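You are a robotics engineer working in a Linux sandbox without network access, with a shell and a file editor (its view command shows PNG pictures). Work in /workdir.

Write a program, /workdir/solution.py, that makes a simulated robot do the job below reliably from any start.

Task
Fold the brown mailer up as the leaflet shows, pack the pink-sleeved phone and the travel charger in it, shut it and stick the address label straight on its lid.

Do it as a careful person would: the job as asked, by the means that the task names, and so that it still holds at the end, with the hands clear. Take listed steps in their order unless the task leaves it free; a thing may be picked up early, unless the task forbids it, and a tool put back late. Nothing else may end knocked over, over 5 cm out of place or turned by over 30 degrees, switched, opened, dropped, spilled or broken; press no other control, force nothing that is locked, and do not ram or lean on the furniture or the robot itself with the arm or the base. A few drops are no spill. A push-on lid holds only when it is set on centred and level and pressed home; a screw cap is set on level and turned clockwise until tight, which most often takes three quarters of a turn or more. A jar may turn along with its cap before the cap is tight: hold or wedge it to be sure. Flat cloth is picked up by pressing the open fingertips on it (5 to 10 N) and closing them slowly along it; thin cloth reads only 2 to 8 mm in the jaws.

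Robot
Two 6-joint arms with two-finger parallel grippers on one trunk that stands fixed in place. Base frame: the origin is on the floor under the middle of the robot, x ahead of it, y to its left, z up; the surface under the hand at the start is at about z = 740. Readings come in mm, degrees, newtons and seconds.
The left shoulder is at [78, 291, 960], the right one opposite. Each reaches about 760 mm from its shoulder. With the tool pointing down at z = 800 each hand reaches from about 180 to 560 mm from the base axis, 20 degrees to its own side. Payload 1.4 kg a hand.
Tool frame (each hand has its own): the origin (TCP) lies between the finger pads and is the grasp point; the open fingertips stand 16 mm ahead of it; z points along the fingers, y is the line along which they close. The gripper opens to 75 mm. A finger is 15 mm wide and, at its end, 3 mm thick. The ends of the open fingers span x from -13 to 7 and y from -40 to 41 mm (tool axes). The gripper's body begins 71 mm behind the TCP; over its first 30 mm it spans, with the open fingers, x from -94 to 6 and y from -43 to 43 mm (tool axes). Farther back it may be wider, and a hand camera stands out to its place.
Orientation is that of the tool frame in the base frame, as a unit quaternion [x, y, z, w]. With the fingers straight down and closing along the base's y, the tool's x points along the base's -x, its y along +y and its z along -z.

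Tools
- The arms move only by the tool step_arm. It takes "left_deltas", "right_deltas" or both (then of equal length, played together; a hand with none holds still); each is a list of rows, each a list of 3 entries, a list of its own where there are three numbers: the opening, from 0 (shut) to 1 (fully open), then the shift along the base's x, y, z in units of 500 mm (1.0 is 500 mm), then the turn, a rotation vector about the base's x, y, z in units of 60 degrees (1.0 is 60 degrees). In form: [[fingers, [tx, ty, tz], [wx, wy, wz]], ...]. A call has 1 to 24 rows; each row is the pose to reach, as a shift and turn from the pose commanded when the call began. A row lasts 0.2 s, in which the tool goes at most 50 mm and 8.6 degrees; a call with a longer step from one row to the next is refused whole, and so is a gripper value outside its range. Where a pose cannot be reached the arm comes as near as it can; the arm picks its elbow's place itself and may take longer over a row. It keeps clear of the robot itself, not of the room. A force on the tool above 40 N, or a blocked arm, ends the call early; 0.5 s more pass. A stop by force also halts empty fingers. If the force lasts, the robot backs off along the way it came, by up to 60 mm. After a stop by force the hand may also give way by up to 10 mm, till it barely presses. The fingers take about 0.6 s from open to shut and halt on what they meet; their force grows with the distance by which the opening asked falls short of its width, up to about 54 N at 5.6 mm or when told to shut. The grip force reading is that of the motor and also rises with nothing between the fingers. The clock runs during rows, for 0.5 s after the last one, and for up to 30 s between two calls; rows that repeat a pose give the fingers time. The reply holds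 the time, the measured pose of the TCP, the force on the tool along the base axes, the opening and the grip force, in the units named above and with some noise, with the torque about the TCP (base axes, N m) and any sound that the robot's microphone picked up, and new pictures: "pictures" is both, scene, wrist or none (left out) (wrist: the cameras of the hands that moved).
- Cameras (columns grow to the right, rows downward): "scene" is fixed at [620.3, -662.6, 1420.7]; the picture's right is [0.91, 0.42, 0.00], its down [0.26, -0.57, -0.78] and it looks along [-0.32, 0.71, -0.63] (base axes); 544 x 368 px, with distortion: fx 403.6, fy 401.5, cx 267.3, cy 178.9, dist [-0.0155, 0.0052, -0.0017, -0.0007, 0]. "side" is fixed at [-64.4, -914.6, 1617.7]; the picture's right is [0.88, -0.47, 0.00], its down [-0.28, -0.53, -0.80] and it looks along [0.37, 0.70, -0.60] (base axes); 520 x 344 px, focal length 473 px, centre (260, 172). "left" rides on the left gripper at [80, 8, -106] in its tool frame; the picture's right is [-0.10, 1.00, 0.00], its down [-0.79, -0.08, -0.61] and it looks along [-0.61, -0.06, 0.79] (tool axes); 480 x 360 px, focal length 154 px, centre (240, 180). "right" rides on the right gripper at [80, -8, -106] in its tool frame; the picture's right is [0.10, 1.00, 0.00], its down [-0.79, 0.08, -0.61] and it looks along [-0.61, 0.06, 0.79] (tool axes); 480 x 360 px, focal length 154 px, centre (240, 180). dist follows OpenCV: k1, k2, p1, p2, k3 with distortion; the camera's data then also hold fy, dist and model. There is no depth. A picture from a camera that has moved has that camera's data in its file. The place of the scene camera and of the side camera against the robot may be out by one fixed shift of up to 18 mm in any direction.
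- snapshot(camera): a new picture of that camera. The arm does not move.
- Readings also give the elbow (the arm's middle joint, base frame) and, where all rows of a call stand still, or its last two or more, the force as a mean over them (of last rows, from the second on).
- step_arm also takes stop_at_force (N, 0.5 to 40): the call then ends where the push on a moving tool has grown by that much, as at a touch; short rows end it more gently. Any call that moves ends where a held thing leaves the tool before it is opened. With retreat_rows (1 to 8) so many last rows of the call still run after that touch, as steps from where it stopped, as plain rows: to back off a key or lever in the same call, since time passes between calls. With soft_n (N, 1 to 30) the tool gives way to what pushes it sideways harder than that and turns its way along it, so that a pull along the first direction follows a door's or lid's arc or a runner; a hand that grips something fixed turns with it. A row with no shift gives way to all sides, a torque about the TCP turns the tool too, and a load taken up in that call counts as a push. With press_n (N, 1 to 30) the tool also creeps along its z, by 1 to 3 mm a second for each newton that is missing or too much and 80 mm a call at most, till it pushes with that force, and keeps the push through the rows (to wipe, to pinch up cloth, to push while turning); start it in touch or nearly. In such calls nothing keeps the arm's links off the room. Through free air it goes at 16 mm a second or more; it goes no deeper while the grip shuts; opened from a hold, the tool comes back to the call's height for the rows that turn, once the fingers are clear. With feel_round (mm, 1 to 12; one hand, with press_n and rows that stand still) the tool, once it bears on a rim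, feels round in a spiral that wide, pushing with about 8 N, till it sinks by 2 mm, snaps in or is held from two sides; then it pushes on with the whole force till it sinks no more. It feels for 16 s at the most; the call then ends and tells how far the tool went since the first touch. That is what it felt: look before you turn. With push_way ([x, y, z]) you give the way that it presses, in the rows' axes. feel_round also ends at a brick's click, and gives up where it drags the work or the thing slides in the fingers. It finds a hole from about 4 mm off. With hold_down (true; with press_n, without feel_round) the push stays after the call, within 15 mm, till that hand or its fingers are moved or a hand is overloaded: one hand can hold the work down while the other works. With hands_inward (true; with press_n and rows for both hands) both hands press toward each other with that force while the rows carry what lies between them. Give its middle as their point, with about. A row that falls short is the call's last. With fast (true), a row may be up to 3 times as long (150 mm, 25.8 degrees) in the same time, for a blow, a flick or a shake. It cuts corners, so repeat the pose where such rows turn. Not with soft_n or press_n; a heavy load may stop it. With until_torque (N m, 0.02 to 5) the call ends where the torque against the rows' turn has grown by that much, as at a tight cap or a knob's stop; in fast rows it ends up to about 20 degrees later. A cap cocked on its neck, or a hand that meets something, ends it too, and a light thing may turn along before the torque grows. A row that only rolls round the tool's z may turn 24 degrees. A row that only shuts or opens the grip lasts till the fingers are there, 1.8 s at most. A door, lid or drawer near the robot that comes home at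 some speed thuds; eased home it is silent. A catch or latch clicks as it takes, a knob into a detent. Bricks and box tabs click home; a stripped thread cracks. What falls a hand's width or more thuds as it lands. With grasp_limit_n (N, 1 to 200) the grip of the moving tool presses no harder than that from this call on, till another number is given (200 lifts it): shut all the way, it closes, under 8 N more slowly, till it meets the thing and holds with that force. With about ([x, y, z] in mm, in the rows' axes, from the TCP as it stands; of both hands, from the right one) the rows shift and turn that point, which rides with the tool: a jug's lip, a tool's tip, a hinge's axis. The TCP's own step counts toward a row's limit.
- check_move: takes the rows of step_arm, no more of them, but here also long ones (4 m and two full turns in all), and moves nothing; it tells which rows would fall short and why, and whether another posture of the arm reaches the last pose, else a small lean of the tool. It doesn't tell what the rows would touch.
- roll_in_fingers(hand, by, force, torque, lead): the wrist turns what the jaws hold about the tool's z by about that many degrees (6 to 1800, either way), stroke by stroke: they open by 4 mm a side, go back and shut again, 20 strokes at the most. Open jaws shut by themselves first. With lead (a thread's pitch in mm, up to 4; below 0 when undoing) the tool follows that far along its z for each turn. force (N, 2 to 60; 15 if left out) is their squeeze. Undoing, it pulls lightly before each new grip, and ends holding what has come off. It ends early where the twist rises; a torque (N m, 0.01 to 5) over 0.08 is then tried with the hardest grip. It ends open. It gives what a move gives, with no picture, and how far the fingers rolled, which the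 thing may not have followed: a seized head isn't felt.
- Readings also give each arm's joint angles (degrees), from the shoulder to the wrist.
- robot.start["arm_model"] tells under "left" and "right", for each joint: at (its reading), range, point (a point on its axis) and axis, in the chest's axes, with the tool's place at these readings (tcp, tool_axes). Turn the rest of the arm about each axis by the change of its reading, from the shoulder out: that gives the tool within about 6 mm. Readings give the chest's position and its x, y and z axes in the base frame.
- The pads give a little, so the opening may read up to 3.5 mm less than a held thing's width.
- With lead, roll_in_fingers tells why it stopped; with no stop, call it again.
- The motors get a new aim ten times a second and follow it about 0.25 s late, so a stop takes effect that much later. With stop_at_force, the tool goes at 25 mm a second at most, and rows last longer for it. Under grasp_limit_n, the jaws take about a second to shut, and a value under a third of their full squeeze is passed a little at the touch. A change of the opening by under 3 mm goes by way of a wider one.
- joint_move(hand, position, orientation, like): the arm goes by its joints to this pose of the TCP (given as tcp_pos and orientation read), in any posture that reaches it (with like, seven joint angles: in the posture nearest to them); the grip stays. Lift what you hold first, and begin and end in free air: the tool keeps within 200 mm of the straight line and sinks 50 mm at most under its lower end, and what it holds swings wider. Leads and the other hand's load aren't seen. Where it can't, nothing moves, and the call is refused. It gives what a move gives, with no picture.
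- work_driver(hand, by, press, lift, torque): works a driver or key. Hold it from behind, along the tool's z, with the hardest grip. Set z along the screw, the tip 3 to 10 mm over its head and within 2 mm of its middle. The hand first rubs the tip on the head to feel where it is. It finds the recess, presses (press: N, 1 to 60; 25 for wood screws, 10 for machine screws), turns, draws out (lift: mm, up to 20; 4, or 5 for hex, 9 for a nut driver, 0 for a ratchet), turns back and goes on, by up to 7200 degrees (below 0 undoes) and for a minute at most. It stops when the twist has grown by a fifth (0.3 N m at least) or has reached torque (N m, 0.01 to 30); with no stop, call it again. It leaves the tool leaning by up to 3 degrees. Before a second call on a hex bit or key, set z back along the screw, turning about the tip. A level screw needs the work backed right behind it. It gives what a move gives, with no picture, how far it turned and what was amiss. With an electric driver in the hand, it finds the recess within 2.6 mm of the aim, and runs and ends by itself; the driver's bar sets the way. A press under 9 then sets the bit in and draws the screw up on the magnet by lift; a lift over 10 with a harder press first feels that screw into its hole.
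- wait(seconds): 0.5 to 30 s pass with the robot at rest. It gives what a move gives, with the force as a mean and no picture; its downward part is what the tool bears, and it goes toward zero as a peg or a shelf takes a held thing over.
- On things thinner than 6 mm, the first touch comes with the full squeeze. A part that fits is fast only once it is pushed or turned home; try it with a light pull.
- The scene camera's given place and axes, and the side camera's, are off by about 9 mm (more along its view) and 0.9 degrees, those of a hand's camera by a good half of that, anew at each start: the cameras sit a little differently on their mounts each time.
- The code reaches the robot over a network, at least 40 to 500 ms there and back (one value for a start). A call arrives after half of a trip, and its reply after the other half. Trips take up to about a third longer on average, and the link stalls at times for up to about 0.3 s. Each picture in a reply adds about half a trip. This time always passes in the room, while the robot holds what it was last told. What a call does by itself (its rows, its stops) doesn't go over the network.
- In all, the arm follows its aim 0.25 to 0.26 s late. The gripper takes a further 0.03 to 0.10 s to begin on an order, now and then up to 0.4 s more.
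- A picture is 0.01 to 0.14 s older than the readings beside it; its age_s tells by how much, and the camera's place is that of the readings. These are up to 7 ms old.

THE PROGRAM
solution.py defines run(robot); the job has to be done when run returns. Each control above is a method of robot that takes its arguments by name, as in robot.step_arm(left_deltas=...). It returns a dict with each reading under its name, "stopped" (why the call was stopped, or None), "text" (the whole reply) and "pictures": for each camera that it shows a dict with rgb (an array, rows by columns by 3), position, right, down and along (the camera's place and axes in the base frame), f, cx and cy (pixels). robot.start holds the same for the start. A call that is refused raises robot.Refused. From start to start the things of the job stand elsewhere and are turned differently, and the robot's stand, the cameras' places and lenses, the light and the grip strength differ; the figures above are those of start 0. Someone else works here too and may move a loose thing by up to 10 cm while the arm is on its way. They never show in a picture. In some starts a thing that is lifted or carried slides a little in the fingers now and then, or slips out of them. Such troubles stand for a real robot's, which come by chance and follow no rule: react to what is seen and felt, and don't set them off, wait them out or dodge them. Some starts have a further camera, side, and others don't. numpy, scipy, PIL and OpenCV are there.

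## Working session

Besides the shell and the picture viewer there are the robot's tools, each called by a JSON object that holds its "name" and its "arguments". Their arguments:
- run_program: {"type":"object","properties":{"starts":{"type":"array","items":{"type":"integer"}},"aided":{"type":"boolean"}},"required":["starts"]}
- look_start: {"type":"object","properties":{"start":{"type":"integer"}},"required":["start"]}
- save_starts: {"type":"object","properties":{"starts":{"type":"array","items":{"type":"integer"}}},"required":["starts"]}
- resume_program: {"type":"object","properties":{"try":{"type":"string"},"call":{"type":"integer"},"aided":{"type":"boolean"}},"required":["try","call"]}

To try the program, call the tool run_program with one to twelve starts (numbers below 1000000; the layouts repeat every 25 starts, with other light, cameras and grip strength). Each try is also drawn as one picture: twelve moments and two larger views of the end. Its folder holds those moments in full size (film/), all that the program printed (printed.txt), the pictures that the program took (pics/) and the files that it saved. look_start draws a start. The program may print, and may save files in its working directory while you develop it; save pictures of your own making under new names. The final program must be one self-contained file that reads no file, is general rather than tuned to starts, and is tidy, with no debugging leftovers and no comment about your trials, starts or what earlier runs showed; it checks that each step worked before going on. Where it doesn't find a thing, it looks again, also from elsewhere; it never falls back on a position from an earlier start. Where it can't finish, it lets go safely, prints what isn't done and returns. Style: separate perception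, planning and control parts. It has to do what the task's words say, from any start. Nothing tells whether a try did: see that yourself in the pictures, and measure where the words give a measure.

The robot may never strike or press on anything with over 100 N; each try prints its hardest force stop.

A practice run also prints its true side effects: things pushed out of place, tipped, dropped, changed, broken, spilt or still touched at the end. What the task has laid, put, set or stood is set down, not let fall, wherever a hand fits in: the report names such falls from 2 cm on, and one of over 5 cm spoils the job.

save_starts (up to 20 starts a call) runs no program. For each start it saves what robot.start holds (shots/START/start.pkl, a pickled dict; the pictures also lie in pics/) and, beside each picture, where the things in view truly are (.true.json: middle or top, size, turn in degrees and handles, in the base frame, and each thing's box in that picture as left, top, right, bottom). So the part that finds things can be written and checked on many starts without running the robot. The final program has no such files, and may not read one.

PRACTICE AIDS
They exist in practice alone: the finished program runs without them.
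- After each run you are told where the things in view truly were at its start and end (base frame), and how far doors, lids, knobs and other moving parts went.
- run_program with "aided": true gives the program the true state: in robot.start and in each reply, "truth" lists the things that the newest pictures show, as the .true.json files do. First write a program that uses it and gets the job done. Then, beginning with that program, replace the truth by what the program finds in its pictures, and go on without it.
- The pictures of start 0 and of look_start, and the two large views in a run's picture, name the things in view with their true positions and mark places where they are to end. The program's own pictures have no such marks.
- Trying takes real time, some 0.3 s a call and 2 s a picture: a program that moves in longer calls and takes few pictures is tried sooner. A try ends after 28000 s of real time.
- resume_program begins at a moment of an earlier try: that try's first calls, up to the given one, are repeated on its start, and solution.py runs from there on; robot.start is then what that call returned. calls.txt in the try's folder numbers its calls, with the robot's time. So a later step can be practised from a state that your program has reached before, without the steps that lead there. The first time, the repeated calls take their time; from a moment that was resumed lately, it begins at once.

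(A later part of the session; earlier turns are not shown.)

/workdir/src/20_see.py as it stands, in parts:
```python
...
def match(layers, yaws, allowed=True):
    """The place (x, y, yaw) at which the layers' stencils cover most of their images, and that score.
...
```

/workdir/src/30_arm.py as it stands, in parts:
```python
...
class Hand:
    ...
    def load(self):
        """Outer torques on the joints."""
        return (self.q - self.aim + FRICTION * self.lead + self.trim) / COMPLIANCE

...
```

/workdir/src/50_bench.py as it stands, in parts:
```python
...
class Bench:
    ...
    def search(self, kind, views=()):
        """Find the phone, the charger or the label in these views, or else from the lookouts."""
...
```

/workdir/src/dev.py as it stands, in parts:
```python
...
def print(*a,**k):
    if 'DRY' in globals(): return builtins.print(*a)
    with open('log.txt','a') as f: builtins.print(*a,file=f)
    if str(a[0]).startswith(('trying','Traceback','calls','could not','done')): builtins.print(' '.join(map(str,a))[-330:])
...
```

```bash
cd /workdir && cat > t60.py <<'E'
import sys,glob,re
for d in sorted(glob.glob(f'runs/{int(sys.argv[1]):03d}_start*')):
    if sys.argv[2:] and d.split('start')[1] not in sys.argv[2:]: continue
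    s=d[14:]+':'
    for l in open(d+'/log.txt'):
        t=l.split()[0] if l.split() else ''
        m=re.search(r'TAB u(\S+) z(\S+)',l)
        if t=='near': s+='\n   near '+l.split()[1][0]+' '+' '.join(re.findall(r'(?:[lr]wt|[lr]iw|[lr]ow|fw|bw)=\d+',l))+':'
        if m:
            z=re.search(r'[lr]\[\s*\S+ \S+ (\S+?)\s*\]',l).group(1);F=re.search(r'F\[\s*\S+ \S+ (\S+?)\s*\]',l).group(1)
            s+={'squeezed':' | %.1f'%float(m[2]),'eased':' >%.1f(u%.1f z%.0f F%.0f)'%(float(m[2]),float(m[1]),float(z),-float(F)),'open':' %.1f'%float(m[2])}.get(t,' %s %.1f'%(t,float(m[2])))
        if 'click' in l: s+=' C%d'%l.count('click')
        if l.startswith('trying'): s+=' !'+l[14:40].strip()
    print(s)
E
python3 t60.py 79
```

```text
0:
   near l lwt=76 liw=80: | 3.1 >3.1(u91.9 z20 F28) 3.5 | 3.2 >2.2(u91.9 z12 F20) 2.4 | 2.4 >2.4(u92.0 z20 F28) 2.7 | 2.7 >1.9(u91.8 z15 F22) 2.1 p5 1.8 C2 p18 1.6
   near r rwt=88 riw=70: | 3.0 >3.0(u91.8 z26 F26) 3.2 | 3.1 >3.1(u91.9 z22 F24) 3.2 | 3.0 C2 >1.6(u91.9 z5 F15) 1.8
11: !stopped in row 4 (right ha
   near l liw=58 lwt=97 bw=86: | 3.0 >2.9(u91.9 z21 F32) 3.0 | 2.6 >2.6(u91.9 z22 F32) 2.5 | 2.5 >2.4(u91.9 z22 F33) 2.5 | 2.3 >2.3(u91.9 z22 F32) 2.4 C2 p5 1.8 p18 1.2
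   near r rwt=98 riw=53: | 3.0 >3.0(u91.9 z30 F24) 3.0 | 2.8 >2.8(u91.9 z24 F22) 3.0 | 2.9 >2.9(u91.9 z24 F22) 3.0 | 3.0 >3.0(u91.8 z25 F22) 3.2
   near r row=90 rwt=46 riw=113: | 4.2 >4.1(u91.8 z21 F21) 4.6 | 4.2 >4.1(u91.9 z22 F21) 4.8 | 4.1 >4.0(u91.9 z5 F16) 4.5 | 4.2 >4.1(u91.9 z21 F21) 4.6
   near r rwt=8 riw=114: !the side wall does not sta
   near r row=83 riw=117: !the side wall does not sta p5 1.2 p18 1.2 p5 1.2 p18 1.2 p5 1.2 p18 1.1
   near r row=40 rwt=70 riw=52: !the side wall does not sta
   near r row=89 rwt=43 riw=118: | 4.2 >4.1(u91.8 z21 F21) 4.7 | 4.2 >4.1(u91.8 z20 F20) 4.7 | 4.2 !stopped in row 16 (right h
13:
   near l liw=60 lwt=97: | 3.1 >3.1(u91.9 z22 F29) 3.2 | 3.1 >2.9(u91.9 z14 F23) 3.0 | 3.0 C2 >1.8(u91.9 z21 F28) 1.9
   near r rwt=97 riw=54: | 3.1 >3.0(u92.0 z28 F26) 3.2 | 3.0 >3.0(u91.9 z18 F21) 3.2 | 3.0 C2 >1.5(u91.9 z6 F15) 1.6
16:
   near l bw=86 lwt=97 liw=61: | 3.0 >3.0(u91.9 z19 F28) 3.2 | 3.1 >3.0(u91.9 z16 F24) 3.2 | 3.1 C2 >1.8(u91.9 z19 F27) 1.8
   near r riw=57 rwt=98: | 3.1 >3.0(u91.8 z27 F26) 3.2 | 3.1 >3.0(u92.0 z24 F24) 3.2 | 3.1 C2 >1.5(u91.9 z5 F15) 1.6
2:
   near l bw=85 liw=64 lwt=96: | 3.1 >3.1(u91.9 z21 F26) 3.1 | 3.0 >3.0(u91.9 z22 F26) 3.2 | 3.1 >2.4(u91.8 z22 F26) 2.3 | 2.3 C2 >1.6(u91.9 z7 F16) 1.8
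   near r rwt=98 riw=56: | 3.0 >3.0(u91.9 z25 F27) 3.2 | 3.2 C2 >1.8(u91.9 z16 F21) 1.9
20:
   near l lwt=97 liw=63: | 3.3 >3.2(u91.9 z22 F27) 3.3 | 3.1 >2.9(u91.9 z17 F23) 3.0 | 3.0 C2 >1.5(u91.9 z5 F15) 1.6
   near r rwt=96 riw=61: | 3.0 >3.0(u91.8 z23 F28) 3.2 | 3.1 >3.1(u91.9 z23 F28) 3.2 | 3.1 >2.8(u91.8 z21 F26) 2.6 | 2.5 >2.5(u91.9 z23 F27) 2.6 C2 p5 1.8 p18 1.2
21:
   near l lwt=99 liw=60: | 3.1 >3.1(u91.9 z22 F26) 3.2 | 3.1 C2 >1.7(u91.9 z6 F15) 1.8
   near r rwt=98 riw=60: | 3.2 >3.2(u91.8 z20 F26) 3.2 | 3.2 C2 >1.7(u91.9 z7 F16) 1.8
22:
   near l bw=85 liw=61 lwt=95: | 3.1 C2 >1.7(u91.9 z19 F24) 1.8
   near r rwt=95 riw=63: | 3.1 >3.1(u91.9 z23 F27) 3.2 | 3.3 C2 >1.6(u91.9 z12 F19) 1.8
23:
   near l lwt=76 liw=85: | 3.1 >3.0(u91.8 z17 F27) 3.4 | 3.3 >3.2(u91.9 z18 F26) 3.4 | 3.3 >3.2(u91.9 z18 F26) 3.5 | 3.4 >3.3(u91.9 z17 F25) 3.6
   near l lwt=62 low=89 liw=99: | 3.4 >3.4(u91.8 z15 F25) 3.8 | 3.4 >2.9(u91.8 z17 F26) 3.6 | 3.3 >3.3(u91.8 z18 F26) 3.6 | 3.4 >3.3(u91.9 z18 F26) 3.6
   near l lwt=60 low=89 liw=100: | 3.4 >3.5(u91.8 z18 F27) 3.7 | 3.5 >3.5(u91.8 z18 F27) 3.9 | 3.4 >3.4(u91.9 z18 F27) 3.6 | 3.4 >3.4(u91.9 z17 F26) 3.7
   near l lwt=60 low=89 liw=101: | 3.4 >3.4(u91.9 z16 F26) 3.8 | 3.6 >3.5(u91.9 z18 F26) 3.6 | 3.4 >3.4(u91.9 z17 F26) 3.7 | 3.5 >3.4(u91.8 z18 F26) 3.7
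   near l lwt=61 low=89 liw=101: | 3.3 >3.3(u91.9 z16 F27) 3.6 | 3.5 >3.5(u91.8 z17 F27) 3.8 | 3.4 >3.4(u91.8 z18 F27) 3.7 | 3.5 >3.5(u91.8 z18 F27) 3.7
   near l lwt=61 low=89 liw=101: | 3.3 >3.3(u91.9 z16 F26) 3.7 | 3.5 >3.4(u91.9 z18 F26) 3.8 | 3.4 >3.4(u91.9 z19 F27) 3.7 | 3.5 >3.4(u91.9 z18 F26) 3.6
   near l lwt=37 low=90 liw=123 bw=85: | 4.1 >3.9(u91.8 z17 F27) 4.9 | 4.2 >3.9(u91.8 z13 F23) 5.0 | 4.1 >4.0(u91.9 z10 F21) 4.7 | 4.2 >4.1(u91.8 z18 F27) 5.2
   near l lwt=43 liw=114: | 4.3 >4.1(u91.8 z16 F27) 5.4 | 4.1 >3.9(u91.7 z18 F26) 4.9 | 4.2 >4.0(u91.8 z3 F17) 4.7 | 4.1 >3.9(u91.9 z19 F29) 4.9
24:
   near l liw=86 lwt=72: | 3.2 >3.1(u91.9 z22 F26) 3.5 | 3.1 >3.1(u91.9 z23 F26) 3.6 | 3.2 >3.1(u91.8 z23 F26) 3.5 | 3.3 >2.9(u91.9 z11 F18) 3.6
   near l liw=100 lwt=62: | 3.3 >3.3(u91.9 z20 F25) 3.3 | 3.4 >3.2(u91.8 z21 F26) 3.7 | 3.2 >3.2(u91.9 z20 F24) 3.8 | 3.3 >3.1(u91.8 z9 F17) 3.7
   near l liw=99 lwt=62 low=89: | 3.3 >3.3(u91.9 z20 F25) 3.4 | 3.4 >3.0(u91.9 z8 F17) 3.6 | 3.5 >3.3(u91.9 z21 F26) 3.7 | 3.3 >3.2(u91.8 z24 F27) 3.7
   near l liw=100 lwt=61 low=89: | 3.4 >3.4(u91.8 z20 F26) 3.3 | 3.5 >3.3(u91.9 z20 F24) 3.7 | 3.4 >3.0(u91.8 z6 F16) 3.6 | 3.4 >3.3(u91.8 z22 F25) 3.7
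   near l liw=99 lwt=61 low=89: | 3.3 >3.4(u91.9 z20 F26) 3.7 | 3.4 >3.0(u91.8 z8 F17) 3.5 | 3.5 >3.2(u91.8 z6 F16) 3.6 | 3.4 >3.3(u91.8 z21 F26) 3.7
   near l liw=101 lwt=62 low=90: | 3.3 >3.2(u91.8 z19 F25) 3.8 | 3.3 >3.2(u91.8 z20 F26) 3.6 | 3.3 >3.3(u91.9 z15 F22) 3.8 | 3.4 >3.3(u91.9 z21 F26) 3.5
   near l liw=101 lwt=62: | 3.4 >3.3(u91.8 z20 F25) 3.6 | 3.4 >3.0(u92.0 z7 F16) 3.6 | 3.5 >3.3(u91.9 z20 F24) 3.6 | 3.4 >3.2(u91.8 z21 F25) 3.7
   near l liw=100 lwt=61 low=89: | 3.3 >3.2(u91.8 z20 F25) 3.7 | 3.4 >3.0(u91.8 z7 F16) 3.7 | 3.5 >3.3(u91.9 z20 F25) 3.8 | 3.4 >3.1(u91.9 z10 F17) 3.7
5: !the phone is not in the fi
   near l lwt=94 liw=64: | 3.1 >3.0(u92.0 z18 F28) 3.2 | 3.0 C2 >1.8(u91.9 z10 F20) 1.9
   near r rwt=90 riw=72: | 3.0 >3.0(u91.9 z26 F24) 3.2 | 3.1 C2 >1.7(u91.9 z18 F20) 1.9
8:
   near l liw=60 lwt=98 bw=86: | 3.0 >3.0(u91.9 z20 F27) 3.2 | 2.8 C2 >1.7(u91.9 z12 F20) 1.8
   near r rwt=98 riw=58: | 3.0 >3.0(u91.8 z24 F26) 3.2 | 3.0 C2 >1.7(u91.9 z15 F21) 1.9
```

```bash
cd /workdir && cat > t61.py <<'E'
import sys,glob,pickle
for d in sorted(glob.glob(f'runs/{int(sys.argv[1]):03d}_start*')):
    if sys.argv[2:] and d.split('start')[1] not in sys.argv[2:]: continue
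    L=pickle.load(open(d+'/log.pkl','rb'));T={};cnt=0;s=d[14:]
    for i,e in enumerate(L):
        for t in e['o'].get('truth') or []: T[t['name']]=t
        tag=L[i+1]['tag'] if i+1<len(L) and 'tips' in e else ''
        if tag in('up','over','level','near'):
            if tag=='up': cnt+=1;sd='left' if cnt==1 else 'right';s+='\n  '+sd[0]
            if cnt>2 or len(s.split('\n')[-1])>130: continue
            g=lambda n:T.get('brown mailer '+n,{}).get('now',0)
            s+=' | %.0f %.0f %.0f f%.1f b%.1f e%.0f,%.0f'%tuple(map(g,(sd+' outer wall',sd+' wall top',sd+' inner wall','front wall','back wall',sd+' front ear',sd+' back ear')))
    print(s)
E
python3 t61.py 79
```

```text
0
  l | 78 7 6 f84.3 b80.4 e89,89 | 91 19 13 f84.1 b80.3 e96,93 | 91 70 25 f84.0 b80.8 e96,95 | 91 76 80 f83.9 b82.2 e92,93
  r | 78 8 7 f83.4 b83.4 e87,89 | 91 20 13 f83.4 b83.4 e91,91 | 91 84 12 f83.4 b83.4 e92,92 | 90 88 70 f83.9 b83.4 e92,92
11
  l | 78 7 6 f89.0 b83.3 e90,90 | 90 20 13 f89.0 b83.3 e90,90 | 90 84 13 f89.0 b83.5 e90,90 | 90 97 58 f89.0 b85.7 e90,90
  r | 79 7 6 f87.9 b85.4 e88,90 | 90 20 13 f87.9 b85.4 e90,90 | 90 86 12 f87.9 b85.4 e90,90 | 90 98 53 f87.9 b85.4 e90,90 | 90 46 113 f87.0 b85.8 e90,90
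  r
13
  l | 79 7 6 f87.8 b84.0 e89,90 | 90 21 13 f87.8 b84.0 e90,90 | 90 87 12 f87.8 b84.0 e90,90 | 90 97 60 f87.8 b85.6 e90,90
  r | 78 8 7 f86.2 b85.1 e90,90 | 90 20 13 f86.2 b85.1 e90,90 | 90 84 12 f86.2 b85.1 e90,90 | 90 97 54 f86.2 b85.1 e90,90
16
  l | 78 7 6 f87.3 b83.2 e90,90 | 90 20 13 f87.3 b83.2 e90,90 | 90 85 14 f87.3 b83.5 e90,90 | 90 97 61 f87.3 b85.6 e90,90
  r | 78 8 7 f86.0 b85.2 e90,90 | 90 20 13 f86.0 b85.2 e90,90 | 90 85 11 f86.0 b85.2 e90,90 | 90 98 57 f86.0 b85.2 e90,90
2
  l | 78 7 6 f86.9 b82.8 e89,91 | 90 20 13 f86.9 b82.8 e90,91 | 90 81 14 f86.9 b83.2 e90,90 | 90 96 64 f86.8 b85.2 e90,90
  r | 78 8 7 f86.0 b85.2 e88,91 | 90 21 13 f86.0 b85.2 e90,91 | 90 85 12 f86.0 b85.2 e90,91 | 90 98 56 f86.0 b85.2 e90,90
20
  l | 78 7 6 f85.5 b84.9 e89,90 | 90 20 13 f85.5 b84.9 e90,90 | 90 85 11 f85.5 b84.9 e90,90 | 90 97 63 f85.7 b85.6 e90,90
  r | 79 7 6 f85.3 b85.1 e88,90 | 90 21 13 f85.3 b85.1 e90,90 | 90 86 12 f85.3 b85.1 e90,90 | 90 96 61 f85.4 b85.1 e91,91
21
  l | 78 7 6 f86.4 b86.3 e89,91 | 90 21 13 f86.4 b86.3 e90,91 | 90 85 12 f86.4 b86.3 e90,91 | 90 99 60 f86.4 b86.4 e90,92
  r | 77 8 7 f86.1 b86.2 e89,91 | 90 20 13 f86.1 b86.2 e90,91 | 90 85 12 f86.1 b86.2 e90,91 | 90 98 60 f86.1 b86.2 e90,91
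22
  l | 78 7 6 f84.9 b82.3 e88,90 | 91 20 13 f84.8 b82.3 e93,92 | 91 78 18 f84.8 b82.5 e94,93 | 90 95 61 f85.3 b85.3 e91,90
  r | 78 7 6 f84.8 b85.3 e90,90 | 90 21 13 f84.8 b85.3 e90,90 | 90 86 12 f84.8 b85.3 e90,90 | 90 95 63 f85.2 b85.3 e90,90
23
  l | 78 8 7 f86.2 b80.9 e88,90 | 90 21 13 f86.2 b80.9 e90,90 | 90 63 37 f86.2 b81.6 e90,90 | 90 76 85 f86.1 b83.3 e90,90 | 89 62 99 f85.3 b82.8 e89,89
24
  l | 79 7 6 f83.3 b81.0 e89,90 | 92 20 13 f83.0 b80.9 e102,99 | 92 76 18 f82.9 b80.9 e103,101 | 90 72 86 f82.7 b81.6 e91,93 | 89 62 100 f82.5 b82.6 e89,89
5
  l | 78 8 7 f86.7 b82.5 e88,90 | 90 21 13 f86.7 b82.5 e90,90 | 90 78 20 f86.7 b82.9 e90,90 | 90 94 64 f86.7 b84.9 e90,90
  r | 77 8 7 f86.4 b84.1 e89,90 | 90 19 13 f86.4 b84.1 e90,90 | 90 82 12 f86.4 b84.1 e90,90 | 90 90 72 f86.4 b84.1 e92,91
8
  l | 78 7 6 f87.7 b83.9 e90,91 | 90 21 13 f87.7 b83.9 e90,91 | 90 86 12 f87.7 b83.9 e90,91 | 90 98 60 f87.7 b85.7 e90,90
  r | 78 8 7 f87.1 b85.6 e89,91 | 90 19 13 f87.1 b85.6 e90,91 | 90 83 12 f87.1 b85.6 e90,90 | 90 98 58 f87.1 b85.6 e90,93
```

```bash
cd /workdir && cat > t62.py <<'E'
import sys,glob,re
for d in sorted(glob.glob(f'runs/{int(sys.argv[1]):03d}_start*')):
    s=d[14:]+':';sec=''
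    for l in open(d+'/log.txt'):
        if l.startswith('=='): sec=l;s+='\n   ' if 'wall' in l and 'side' not in l else ''
        m=re.match(r'round (\d+)/(\d+) ff (\S+) lag (\S+)',l)
        if m and int(m[1])>132:
            a=re.search(r' (?:fw|bw)=(\d+)',l);s+=' %s/%s f%.0f l%s(%s)'%(m[1],m[2],float(m[3]),m[4],a[1] if a else '')
    print(s)
E
python3 t62.py 79; grep -A22 "round 13[0-9]/130" runs/079_start24/log.txt | cut -c1-170
```

```text
0:
    138/137 f5 l-2(132) 145/150 f5 l3(139) 151/157 f6 l4(145) 153/158 f6 l3(148) 154/158 f7 l2() 155/158 f8 l1(150)
    139/138 f6 l-1(137) 140/151 f6 l8(139) 142/152 f7 l7() 143/154 f9 l8(142) 146/155 f12 l6(144) 149/156 f14 l5(146) 149/156 f16 l5()
11:
    140/144 f8 l-0(139) 144/152 f9 l3(143) 147/156 f10 l4(147) 152/158 f13 l1(152) 158/158 f15 l-4(160)
    138/144 f4 l5(136) 139/150 f4 l8() 140/151 f6 l9(139) 142/152 f7 l8() 142/154 f9 l9(141) 146/154 f12 l7(145) 149/156 f14 l6(146)
13:
    139/140 f8 l-2(135) 145/151 f8 l2(141) 151/157 f9 l1(148) 154/158 f11 l0(151) 158/158 f12 l-3(155)
    140/144 f4 l3(136) 141/152 f4 l8() 141/153 f6 l9(139) 143/153 f7 l7() 146/155 f9 l7(142) 147/156 f11 l6(144) 152/156 f13 l3(146) 152/156 f15 l3() 152/156 f16 l3()
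16:
    136/136 f6 l-2(132) 142/148 f6 l3(139) 148/154 f7 l4(145) 151/158 f8 l4(148) 154/158 f10 l2(151) 157/158 f11 l-1(155)
    141/144 f6 l3(138) 143/153 f6 l8(140) 144/155 f8 l9(141) 146/156 f10 l8(144) 148/156 f13 l7(146) 150/156 f15 l5() 150/156 f16 l5()
2:
    136/137 f6 l-2(133) 142/148 f6 l2(140) 148/154 f8 l2(146) 152/158 f9 l3(149) 156/158 f10 l-1(154)
    140/143 f6 l2(138) 143/152 f6 l7(140) 144/155 f8 l9() 146/156 f10 l8(143) 148/156 f12 l6(145) 151/156 f14 l4() 150/156 f16 l5(147)
20:
    135/135 f5 l-1(130) 143/147 f5 l2(138) 149/155 f6 l4(144) 152/158 f6 l4(148) 154/158 f8 l2(150) 156/158 f8 l-0(153)
    140/143 f6 l2(138) 142/152 f6 l8() 143/154 f8 l8(141) 144/155 f10 l8(143) 149/156 f12 l6(146) 149/156 f15 l6() 150/156 f16 l5()
21:
    142/143 f7 l-1(136) 149/154 f7 l2(143) 152/158 f8 l2(147) 154/158 f10 l1(149) 156/158 f10 l-1(151)
    133/128 f4 l-4(131) 140/145 f4 l3(136) 141/152 f4 l8() 142/153 f5 l8(139) 144/154 f7 l7() 145/156 f8 l8(142) 147/156 f11 l6(144) 151/156 f13 l4(146) 152/156 f15 l3() 152/156 f16 l3()
22:
    136/136 f6 l-2(132) 145/148 f6 l1(140) 151/157 f7 l3(146) 153/158 f8 l2(149) 156/158 f9 l0(152)
    139/137 f4 l-2(136) 141/151 f4 l7(138) 143/153 f5 l7() 144/155 f7 l8(140) 146/156 f8 l8() 147/156 f10 l6(144) 151/156 f13 l4(145) 152/156 f14 l3() 152/156 f16 l3() 152/156 f16 l3()
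23:
    135/133 f7 l-4(129) 144/147 f7 l1(139) 149/156 f7 l4(144) 152/158 f8 l2(148) 154/158 f10 l1(150) 156/158 f11 l-1(152)
    136/130 f5 l-5(134) 139/148 f4 l6(136) 140/151 f6 l8() 142/152 f7 l7(139) 143/154 f9 l7(141) 145/155 f11 l7(143) 150/156 f14 l4(146) 150/156 f16 l5()
24:
    135/136 f6 l-1(130) 143/147 f7 l1(138) 150/155 f7 l2(145) 152/158 f8 l3(148) 155/158 f9 l0(150)
    139/138 f4 l-1(136) 141/151 f4 l7(137) 143/153 f5 l7() 144/155 f6 l8(140) 146/156 f8 l7(141) 147/156 f10 l6(143) 149/156 f13 l5(145) 152/156 f15 l3(147) 152/156 f16 l3()
5:
    141/141 f8 l-4(135) 146/153 f8 l2(140) 151/158 f9 l2(145) 153/158 f11 l1(148) 154/158 f12 l0() 157/158 f13 l-2(152)
    135/128 f4 l-6(134) 138/147 f4 l7(136) 139/150 f4 l8() 140/151 f5 l8(138) 141/152 f7 l8() 143/153 f9 l7(141) 146/155 f11 l6(144) 150/156 f14 l4(146) 150/156 f16 l4() 151/156 f16 l4()
8:
    142/144 f7 l-1(138) 148/154 f7 l2(145) 153/158 f8 l1(149) 159/158 f10 l-3(156)
    139/144 f4 l3(136) 141/151 f4 l7() 143/153 f5 l8(139) 144/155 f7 l8() 146/156 f8 l7(143) 148/156 f10 l6(144) 150/156 f13 l5(146) 152/156 f15 l3() 152/156 f16 l4()
round 132/130 ff 1.7 lag -4 r[123.1 -24. 100.3] e[0.1 -1.9 -3.5] F[1. -1.5 -0.5] g0 | rwt=2 rbe=6
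round 72/78 ff 4.5 lag 5 r[83.4 77.4 48.2] e[5.4 5.8 1.9] F[-2.6 -2.4 -1.1] g0 | 392,-1,745 -99 t2 low=2 bw=68 row=-1 rbe=14 lid=-1 rlw=-2
round 83/90 ff 5.2 lag 6 r[82.8 67.9 50.1] e[4.8 5.9 1.6] F[-2.4 -4. -1.4] g0 | bw=79 lid=-3 rlw=-9
round 109/101 ff 6.1 lag -7 r[78.1 47.1 44.6] e[0.1 -5.8 -4.1] F[0.4 -3.2 0.3] g0 | 392,-1,743 -99 t1 low=0 bw=107 row=-3 rlw=-0
round 126/121 ff 4.9 lag -4 r[78.4 34. 41.5] e[0.4 -3. -3.1] F[0.7 -4.1 -1.8] g0 | 392,-1,742 -99 t0 lwt=2 bw=124 rbe=4
round 139/138 ff 4.3 lag -1 r[78.4 26.4 34.6] e[0.4 1.1 -2.4] F[0.3 -3.2 -2.8] g0 | bw=136 row=-0 rbe=-1
round 141/151 ff 4.2 lag 7 r[77.2 25.7 32.5] e[-0.8 7.6 3.5] F[-0.7 -2.8 -4.8] g0 | 392,-1,741 -99 t0 lbe=-3 bw=137 rbe=-3
round 143/153 ff 5.2 lag 7 r[77.3 24.6 31.6] e[-0.7 7.5 3.9] F[-0.7 -3.3 -5.8] g0 | lbe=-5 rbe=-4
round 144/155 ff 6.5 lag 8 r[77.2 24.5 31.2] e[-0.8 8.3 4.8] F[-1.2 -3.4 -7.2] g0 | lbe=-6 bw=140 rbe=-6
round 146/156 ff 8.3 lag 7 r[76.9 23.5 30.3] e[-1.1 7.7 4.7] F[-0.5 -4.6 -9. ] g0 | lbe=-9 bw=141 rbe=-9
round 147/156 ff 10.3 lag 6 r[76.7 22. 29.8] e[-1.3 6.2 4.2] F[ 0.2 -5.7 -10.9] g0 | lbe=-13 bw=143 rbe=-14
round 149/156 ff 12.7 lag 5 r[76.4 20.5 28.9] e[-1.6 4.7 3.2] F[ 0.6 -6.7 -13. ] g0 | lbe=-17 bw=145 rbe=-18
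round 152/156 ff 14.9 lag 3 r[76.5 19.1 27.5] e[-1.5 3.3 1.8] F[ 0.5 -7. -14.6] g0 | lbe=-22 bw=147 rbe=-24
round 152/156 ff 16.0 lag 3 r[76.3 19. 27.5] e[-1.7 3.2 1.9] F[ 0.3 -7.1 -15.5] g0 | lbe=-24
FIT#211 [ 389.3 -8.8 -100.1] in496 sh0.90 fo0.73 d[-2.7 -7.8 -1.1]
CP 2 211
== fold in the ears t=479
pinch r[46.7 -59. 45.4] e[1.7 -0.9 -2.2] F[-0.1 -0.1 0.9] g2 | 389,0,742 -99 t0 fw=90 bw=82 rbe=-3 lid=-0
carried r[46.8 -58.6 45.9] e[1.8 -0.5 -1.7] F[-0. -0.1 0.7] g2 | 401,-2,742 -89 t1 bw=80
FIT#218 [398.1 -10.8 -90.5] in494 sh0.92 fo0.67 d[-2.9 -8.8 -1.5]
clamped r[71.6 -56.4 48.4] e[-0.4 0.9 -0.2] F[-0. 0. -8.3] g2 | 401,-1,741 -89 t0 
behind l[-118.2 -85.6 29.2] e[-1.3 -1.8 -1.1] F[0.1 0.2 0.1] g0 | 
ear l[-51.8 -41.2 29.3] e[-4.4 0.1 -1.6] F[1.1 -1.4 -0.2] g0 | 403,-2,742 -90 t0 lfe=172 lbe=-9
```

```bash
cd /workdir && cat > t63.py <<'E'
import sys,glob,pickle,numpy as np
for d in sorted(glob.glob(f'runs/{int(sys.argv[1]):03d}_start*')):
    L=pickle.load(open(d+'/log.pkl','rb'));s=d[14:]+':';k=0
    for i,e in enumerate(L[:-1]):
        if 'tips' in e and L[i+1]['tag']=='eased' and k<14:
            o=e['o'];p=[x for x in L[:i] if 'tips' in x][-1]['o'];h=min(('left','right'),key=lambda h:abs(o[h+'_finger_gap']-7));k+=1
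            s+=' [%s g%.1f N%.0f(%.0f) dz%.0f%s]'%(h[0],o[h+'_finger_gap'],o[h+'_grip_force'],p[h+'_grip_force'],p[h+'_tcp_pos'][2]-o[h+'_tcp_pos'][2],' C' if 'click' in o['text'] else '')
    print(s)
E
python3 t63.py 79
```

```text
0: [l g8.4 N40(40) dz7] [l g9.2 N15(46) dz14] [l g8.5 N47(47) dz8] [l g9.2 N16(40) dz14] [r g8.2 N40(40) dz2] [r g8.5 N40(39) dz5] [r g9.4 N8(46) dz20 C]
11: [l g8.6 N43(44) dz6] [l g8.8 N42(42) dz6] [l g8.4 N42(42) dz6] [l g8.7 N42(42) dz6] [r g8.5 N44(44) dz4] [r g8.4 N43(43) dz5] [r g8.7 N34(43) dz3] [r g8.6 N43(43) dz5] [r g8.1 N44(44) dz5] [r g8.2 N43(44) dz5] [r g8.6 N37(39) dz19] [r g8.1 N43(44) dz6] [r g8.5 N40(40) dz4] [r g8.4 N40(39) dz5]
13: [l g8.4 N41(41) dz6] [l g8.5 N44(43) dz11] [l g8.9 N27(42) dz7 C] [r g8.3 N42(43) dz7] [r g8.7 N42(41) dz8] [r g9.5 N12(42) dz21 C]
16: [l g8.5 N38(39) dz7] [l g8.5 N40(40) dz8] [l g8.9 N24(40) dz9 C] [r g8.4 N35(36) dz3] [r g8.3 N40(39) dz3] [r g9.4 N6(40) dz21 C]
2: [l g8.7 N44(43) dz6] [l g8.2 N44(44) dz7] [l g8.9 N28(44) dz6] [l g9.5 N13(51) dz21 C] [r g8.5 N50(50) dz7] [r g9.1 N17(51) dz8 C]
20: [l g8.4 N39(39) dz5] [l g8.6 N39(40) dz7] [l g9.4 N7(40) dz23 C] [r g8.6 N39(39) dz5] [r g8.7 N39(39) dz6] [r g8.5 N29(39) dz5] [r g8.4 N39(38) dz6]
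21: [l g8.6 N47(46) dz6] [l g9.3 N14(47) dz18 C] [r g8.6 N47(47) dz7] [r g9.1 N14(40) dz18 C]
22: [l g9.1 N21(19) dz10 C] [r g8.3 N50(50) dz8] [r g9.4 N16(43) dz14 C]
23: [l g8.7 N25(25) dz9] [l g8.4 N28(27) dz9] [l g9.0 N29(28) dz7] [l g8.8 N27(28) dz10] [l g8.5 N43(43) dz8] [l g8.8 N21(21) dz9] [l g8.4 N26(26) dz8] [l g8.6 N27(28) dz10] [l g8.7 N31(32) dz7] [l g8.7 N28(28) dz7] [l g8.7 N28(29) dz8] [l g8.8 N29(29) dz9] [l g8.5 N36(35) dz8] [l g8.7 N24(24) dz9]
24: [l g8.9 N28(28) dz4] [l g8.7 N28(28) dz5] [l g8.9 N28(28) dz5] [l g9.3 N16(51) dz18] [l g8.4 N42(43) dz4] [l g8.6 N26(25) dz7] [l g8.8 N28(28) dz5] [l g9.3 N16(52) dz16] [l g8.5 N43(43) dz4] [l g9.3 N15(43) dz18] [l g8.6 N25(25) dz5] [l g8.5 N28(27) dz4] [l g8.3 N44(43) dz5] [l g9.0 N23(22) dz7]
5: [l g8.6 N45(45) dz9] [l g9.3 N14(47) dz16 C] [r g8.3 N46(45) dz6] [r g9.4 N16(45) dz11 C]
8: [l g8.5 N47(47) dz8] [l g9.3 N16(47) dz12 C] [r g8.6 N41(40) dz7] [r g9.3 N16(41) dz11 C]
```

```bash
cd /workdir && wc -l src/* && ls runs | tail -15
```

```text
    98 src/00_head.py
   127 src/10_model.py
   405 src/20_see.py
   319 src/30_arm.py
   220 src/40_plan.py
   104 src/45_route.py
   183 src/50_bench.py
   564 src/55_moves.py
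   285 src/60_job.py
    68 src/ctl0.py
    94 src/dev.py
    13 src/e1.py
    17 src/e2.py
    16 src/e3.py
    17 src/e4.py
    25 src/e5.py
    21 src/e6.py
    16 src/x1.py
    21 src/x10.py
    15 src/x11.py
    24 src/x12.py
    15 src/x13.py
    16 src/x14.py
     8 src/x15.py
     5 src/x16.py
     3 src/x17.py
    11 src/x18.py
     6 src/x19.py
    15 src/x2.py
    10 src/x20.py
    26 src/x21.py
     6 src/x22.py
     4 src/x23.py
    14 src/x24.py
    20 src/x25.py
     2 src/x26.py
    12 src/x3.py
     2 src/x30.py
     2 src/x31.py
     8 src/x32.py
     3 src/x33.py
     7 src/x34.py
     3 src/x35.py
    25 src/x36.py
     6 src/x37.py
     4 src/x38.py
    17 src/x4.py
    19 src/x5.py
     9 src/x6.py
    20 src/x7.py
    21 src/x8.py
    19 src/x9.py
  2990 total
078_start23
078_start24
078_start8
079_start0
079_start11
079_start13
079_start16
079_start2
079_start20
079_start21
079_start22
079_start23
079_start24
079_start5
079_start8
```

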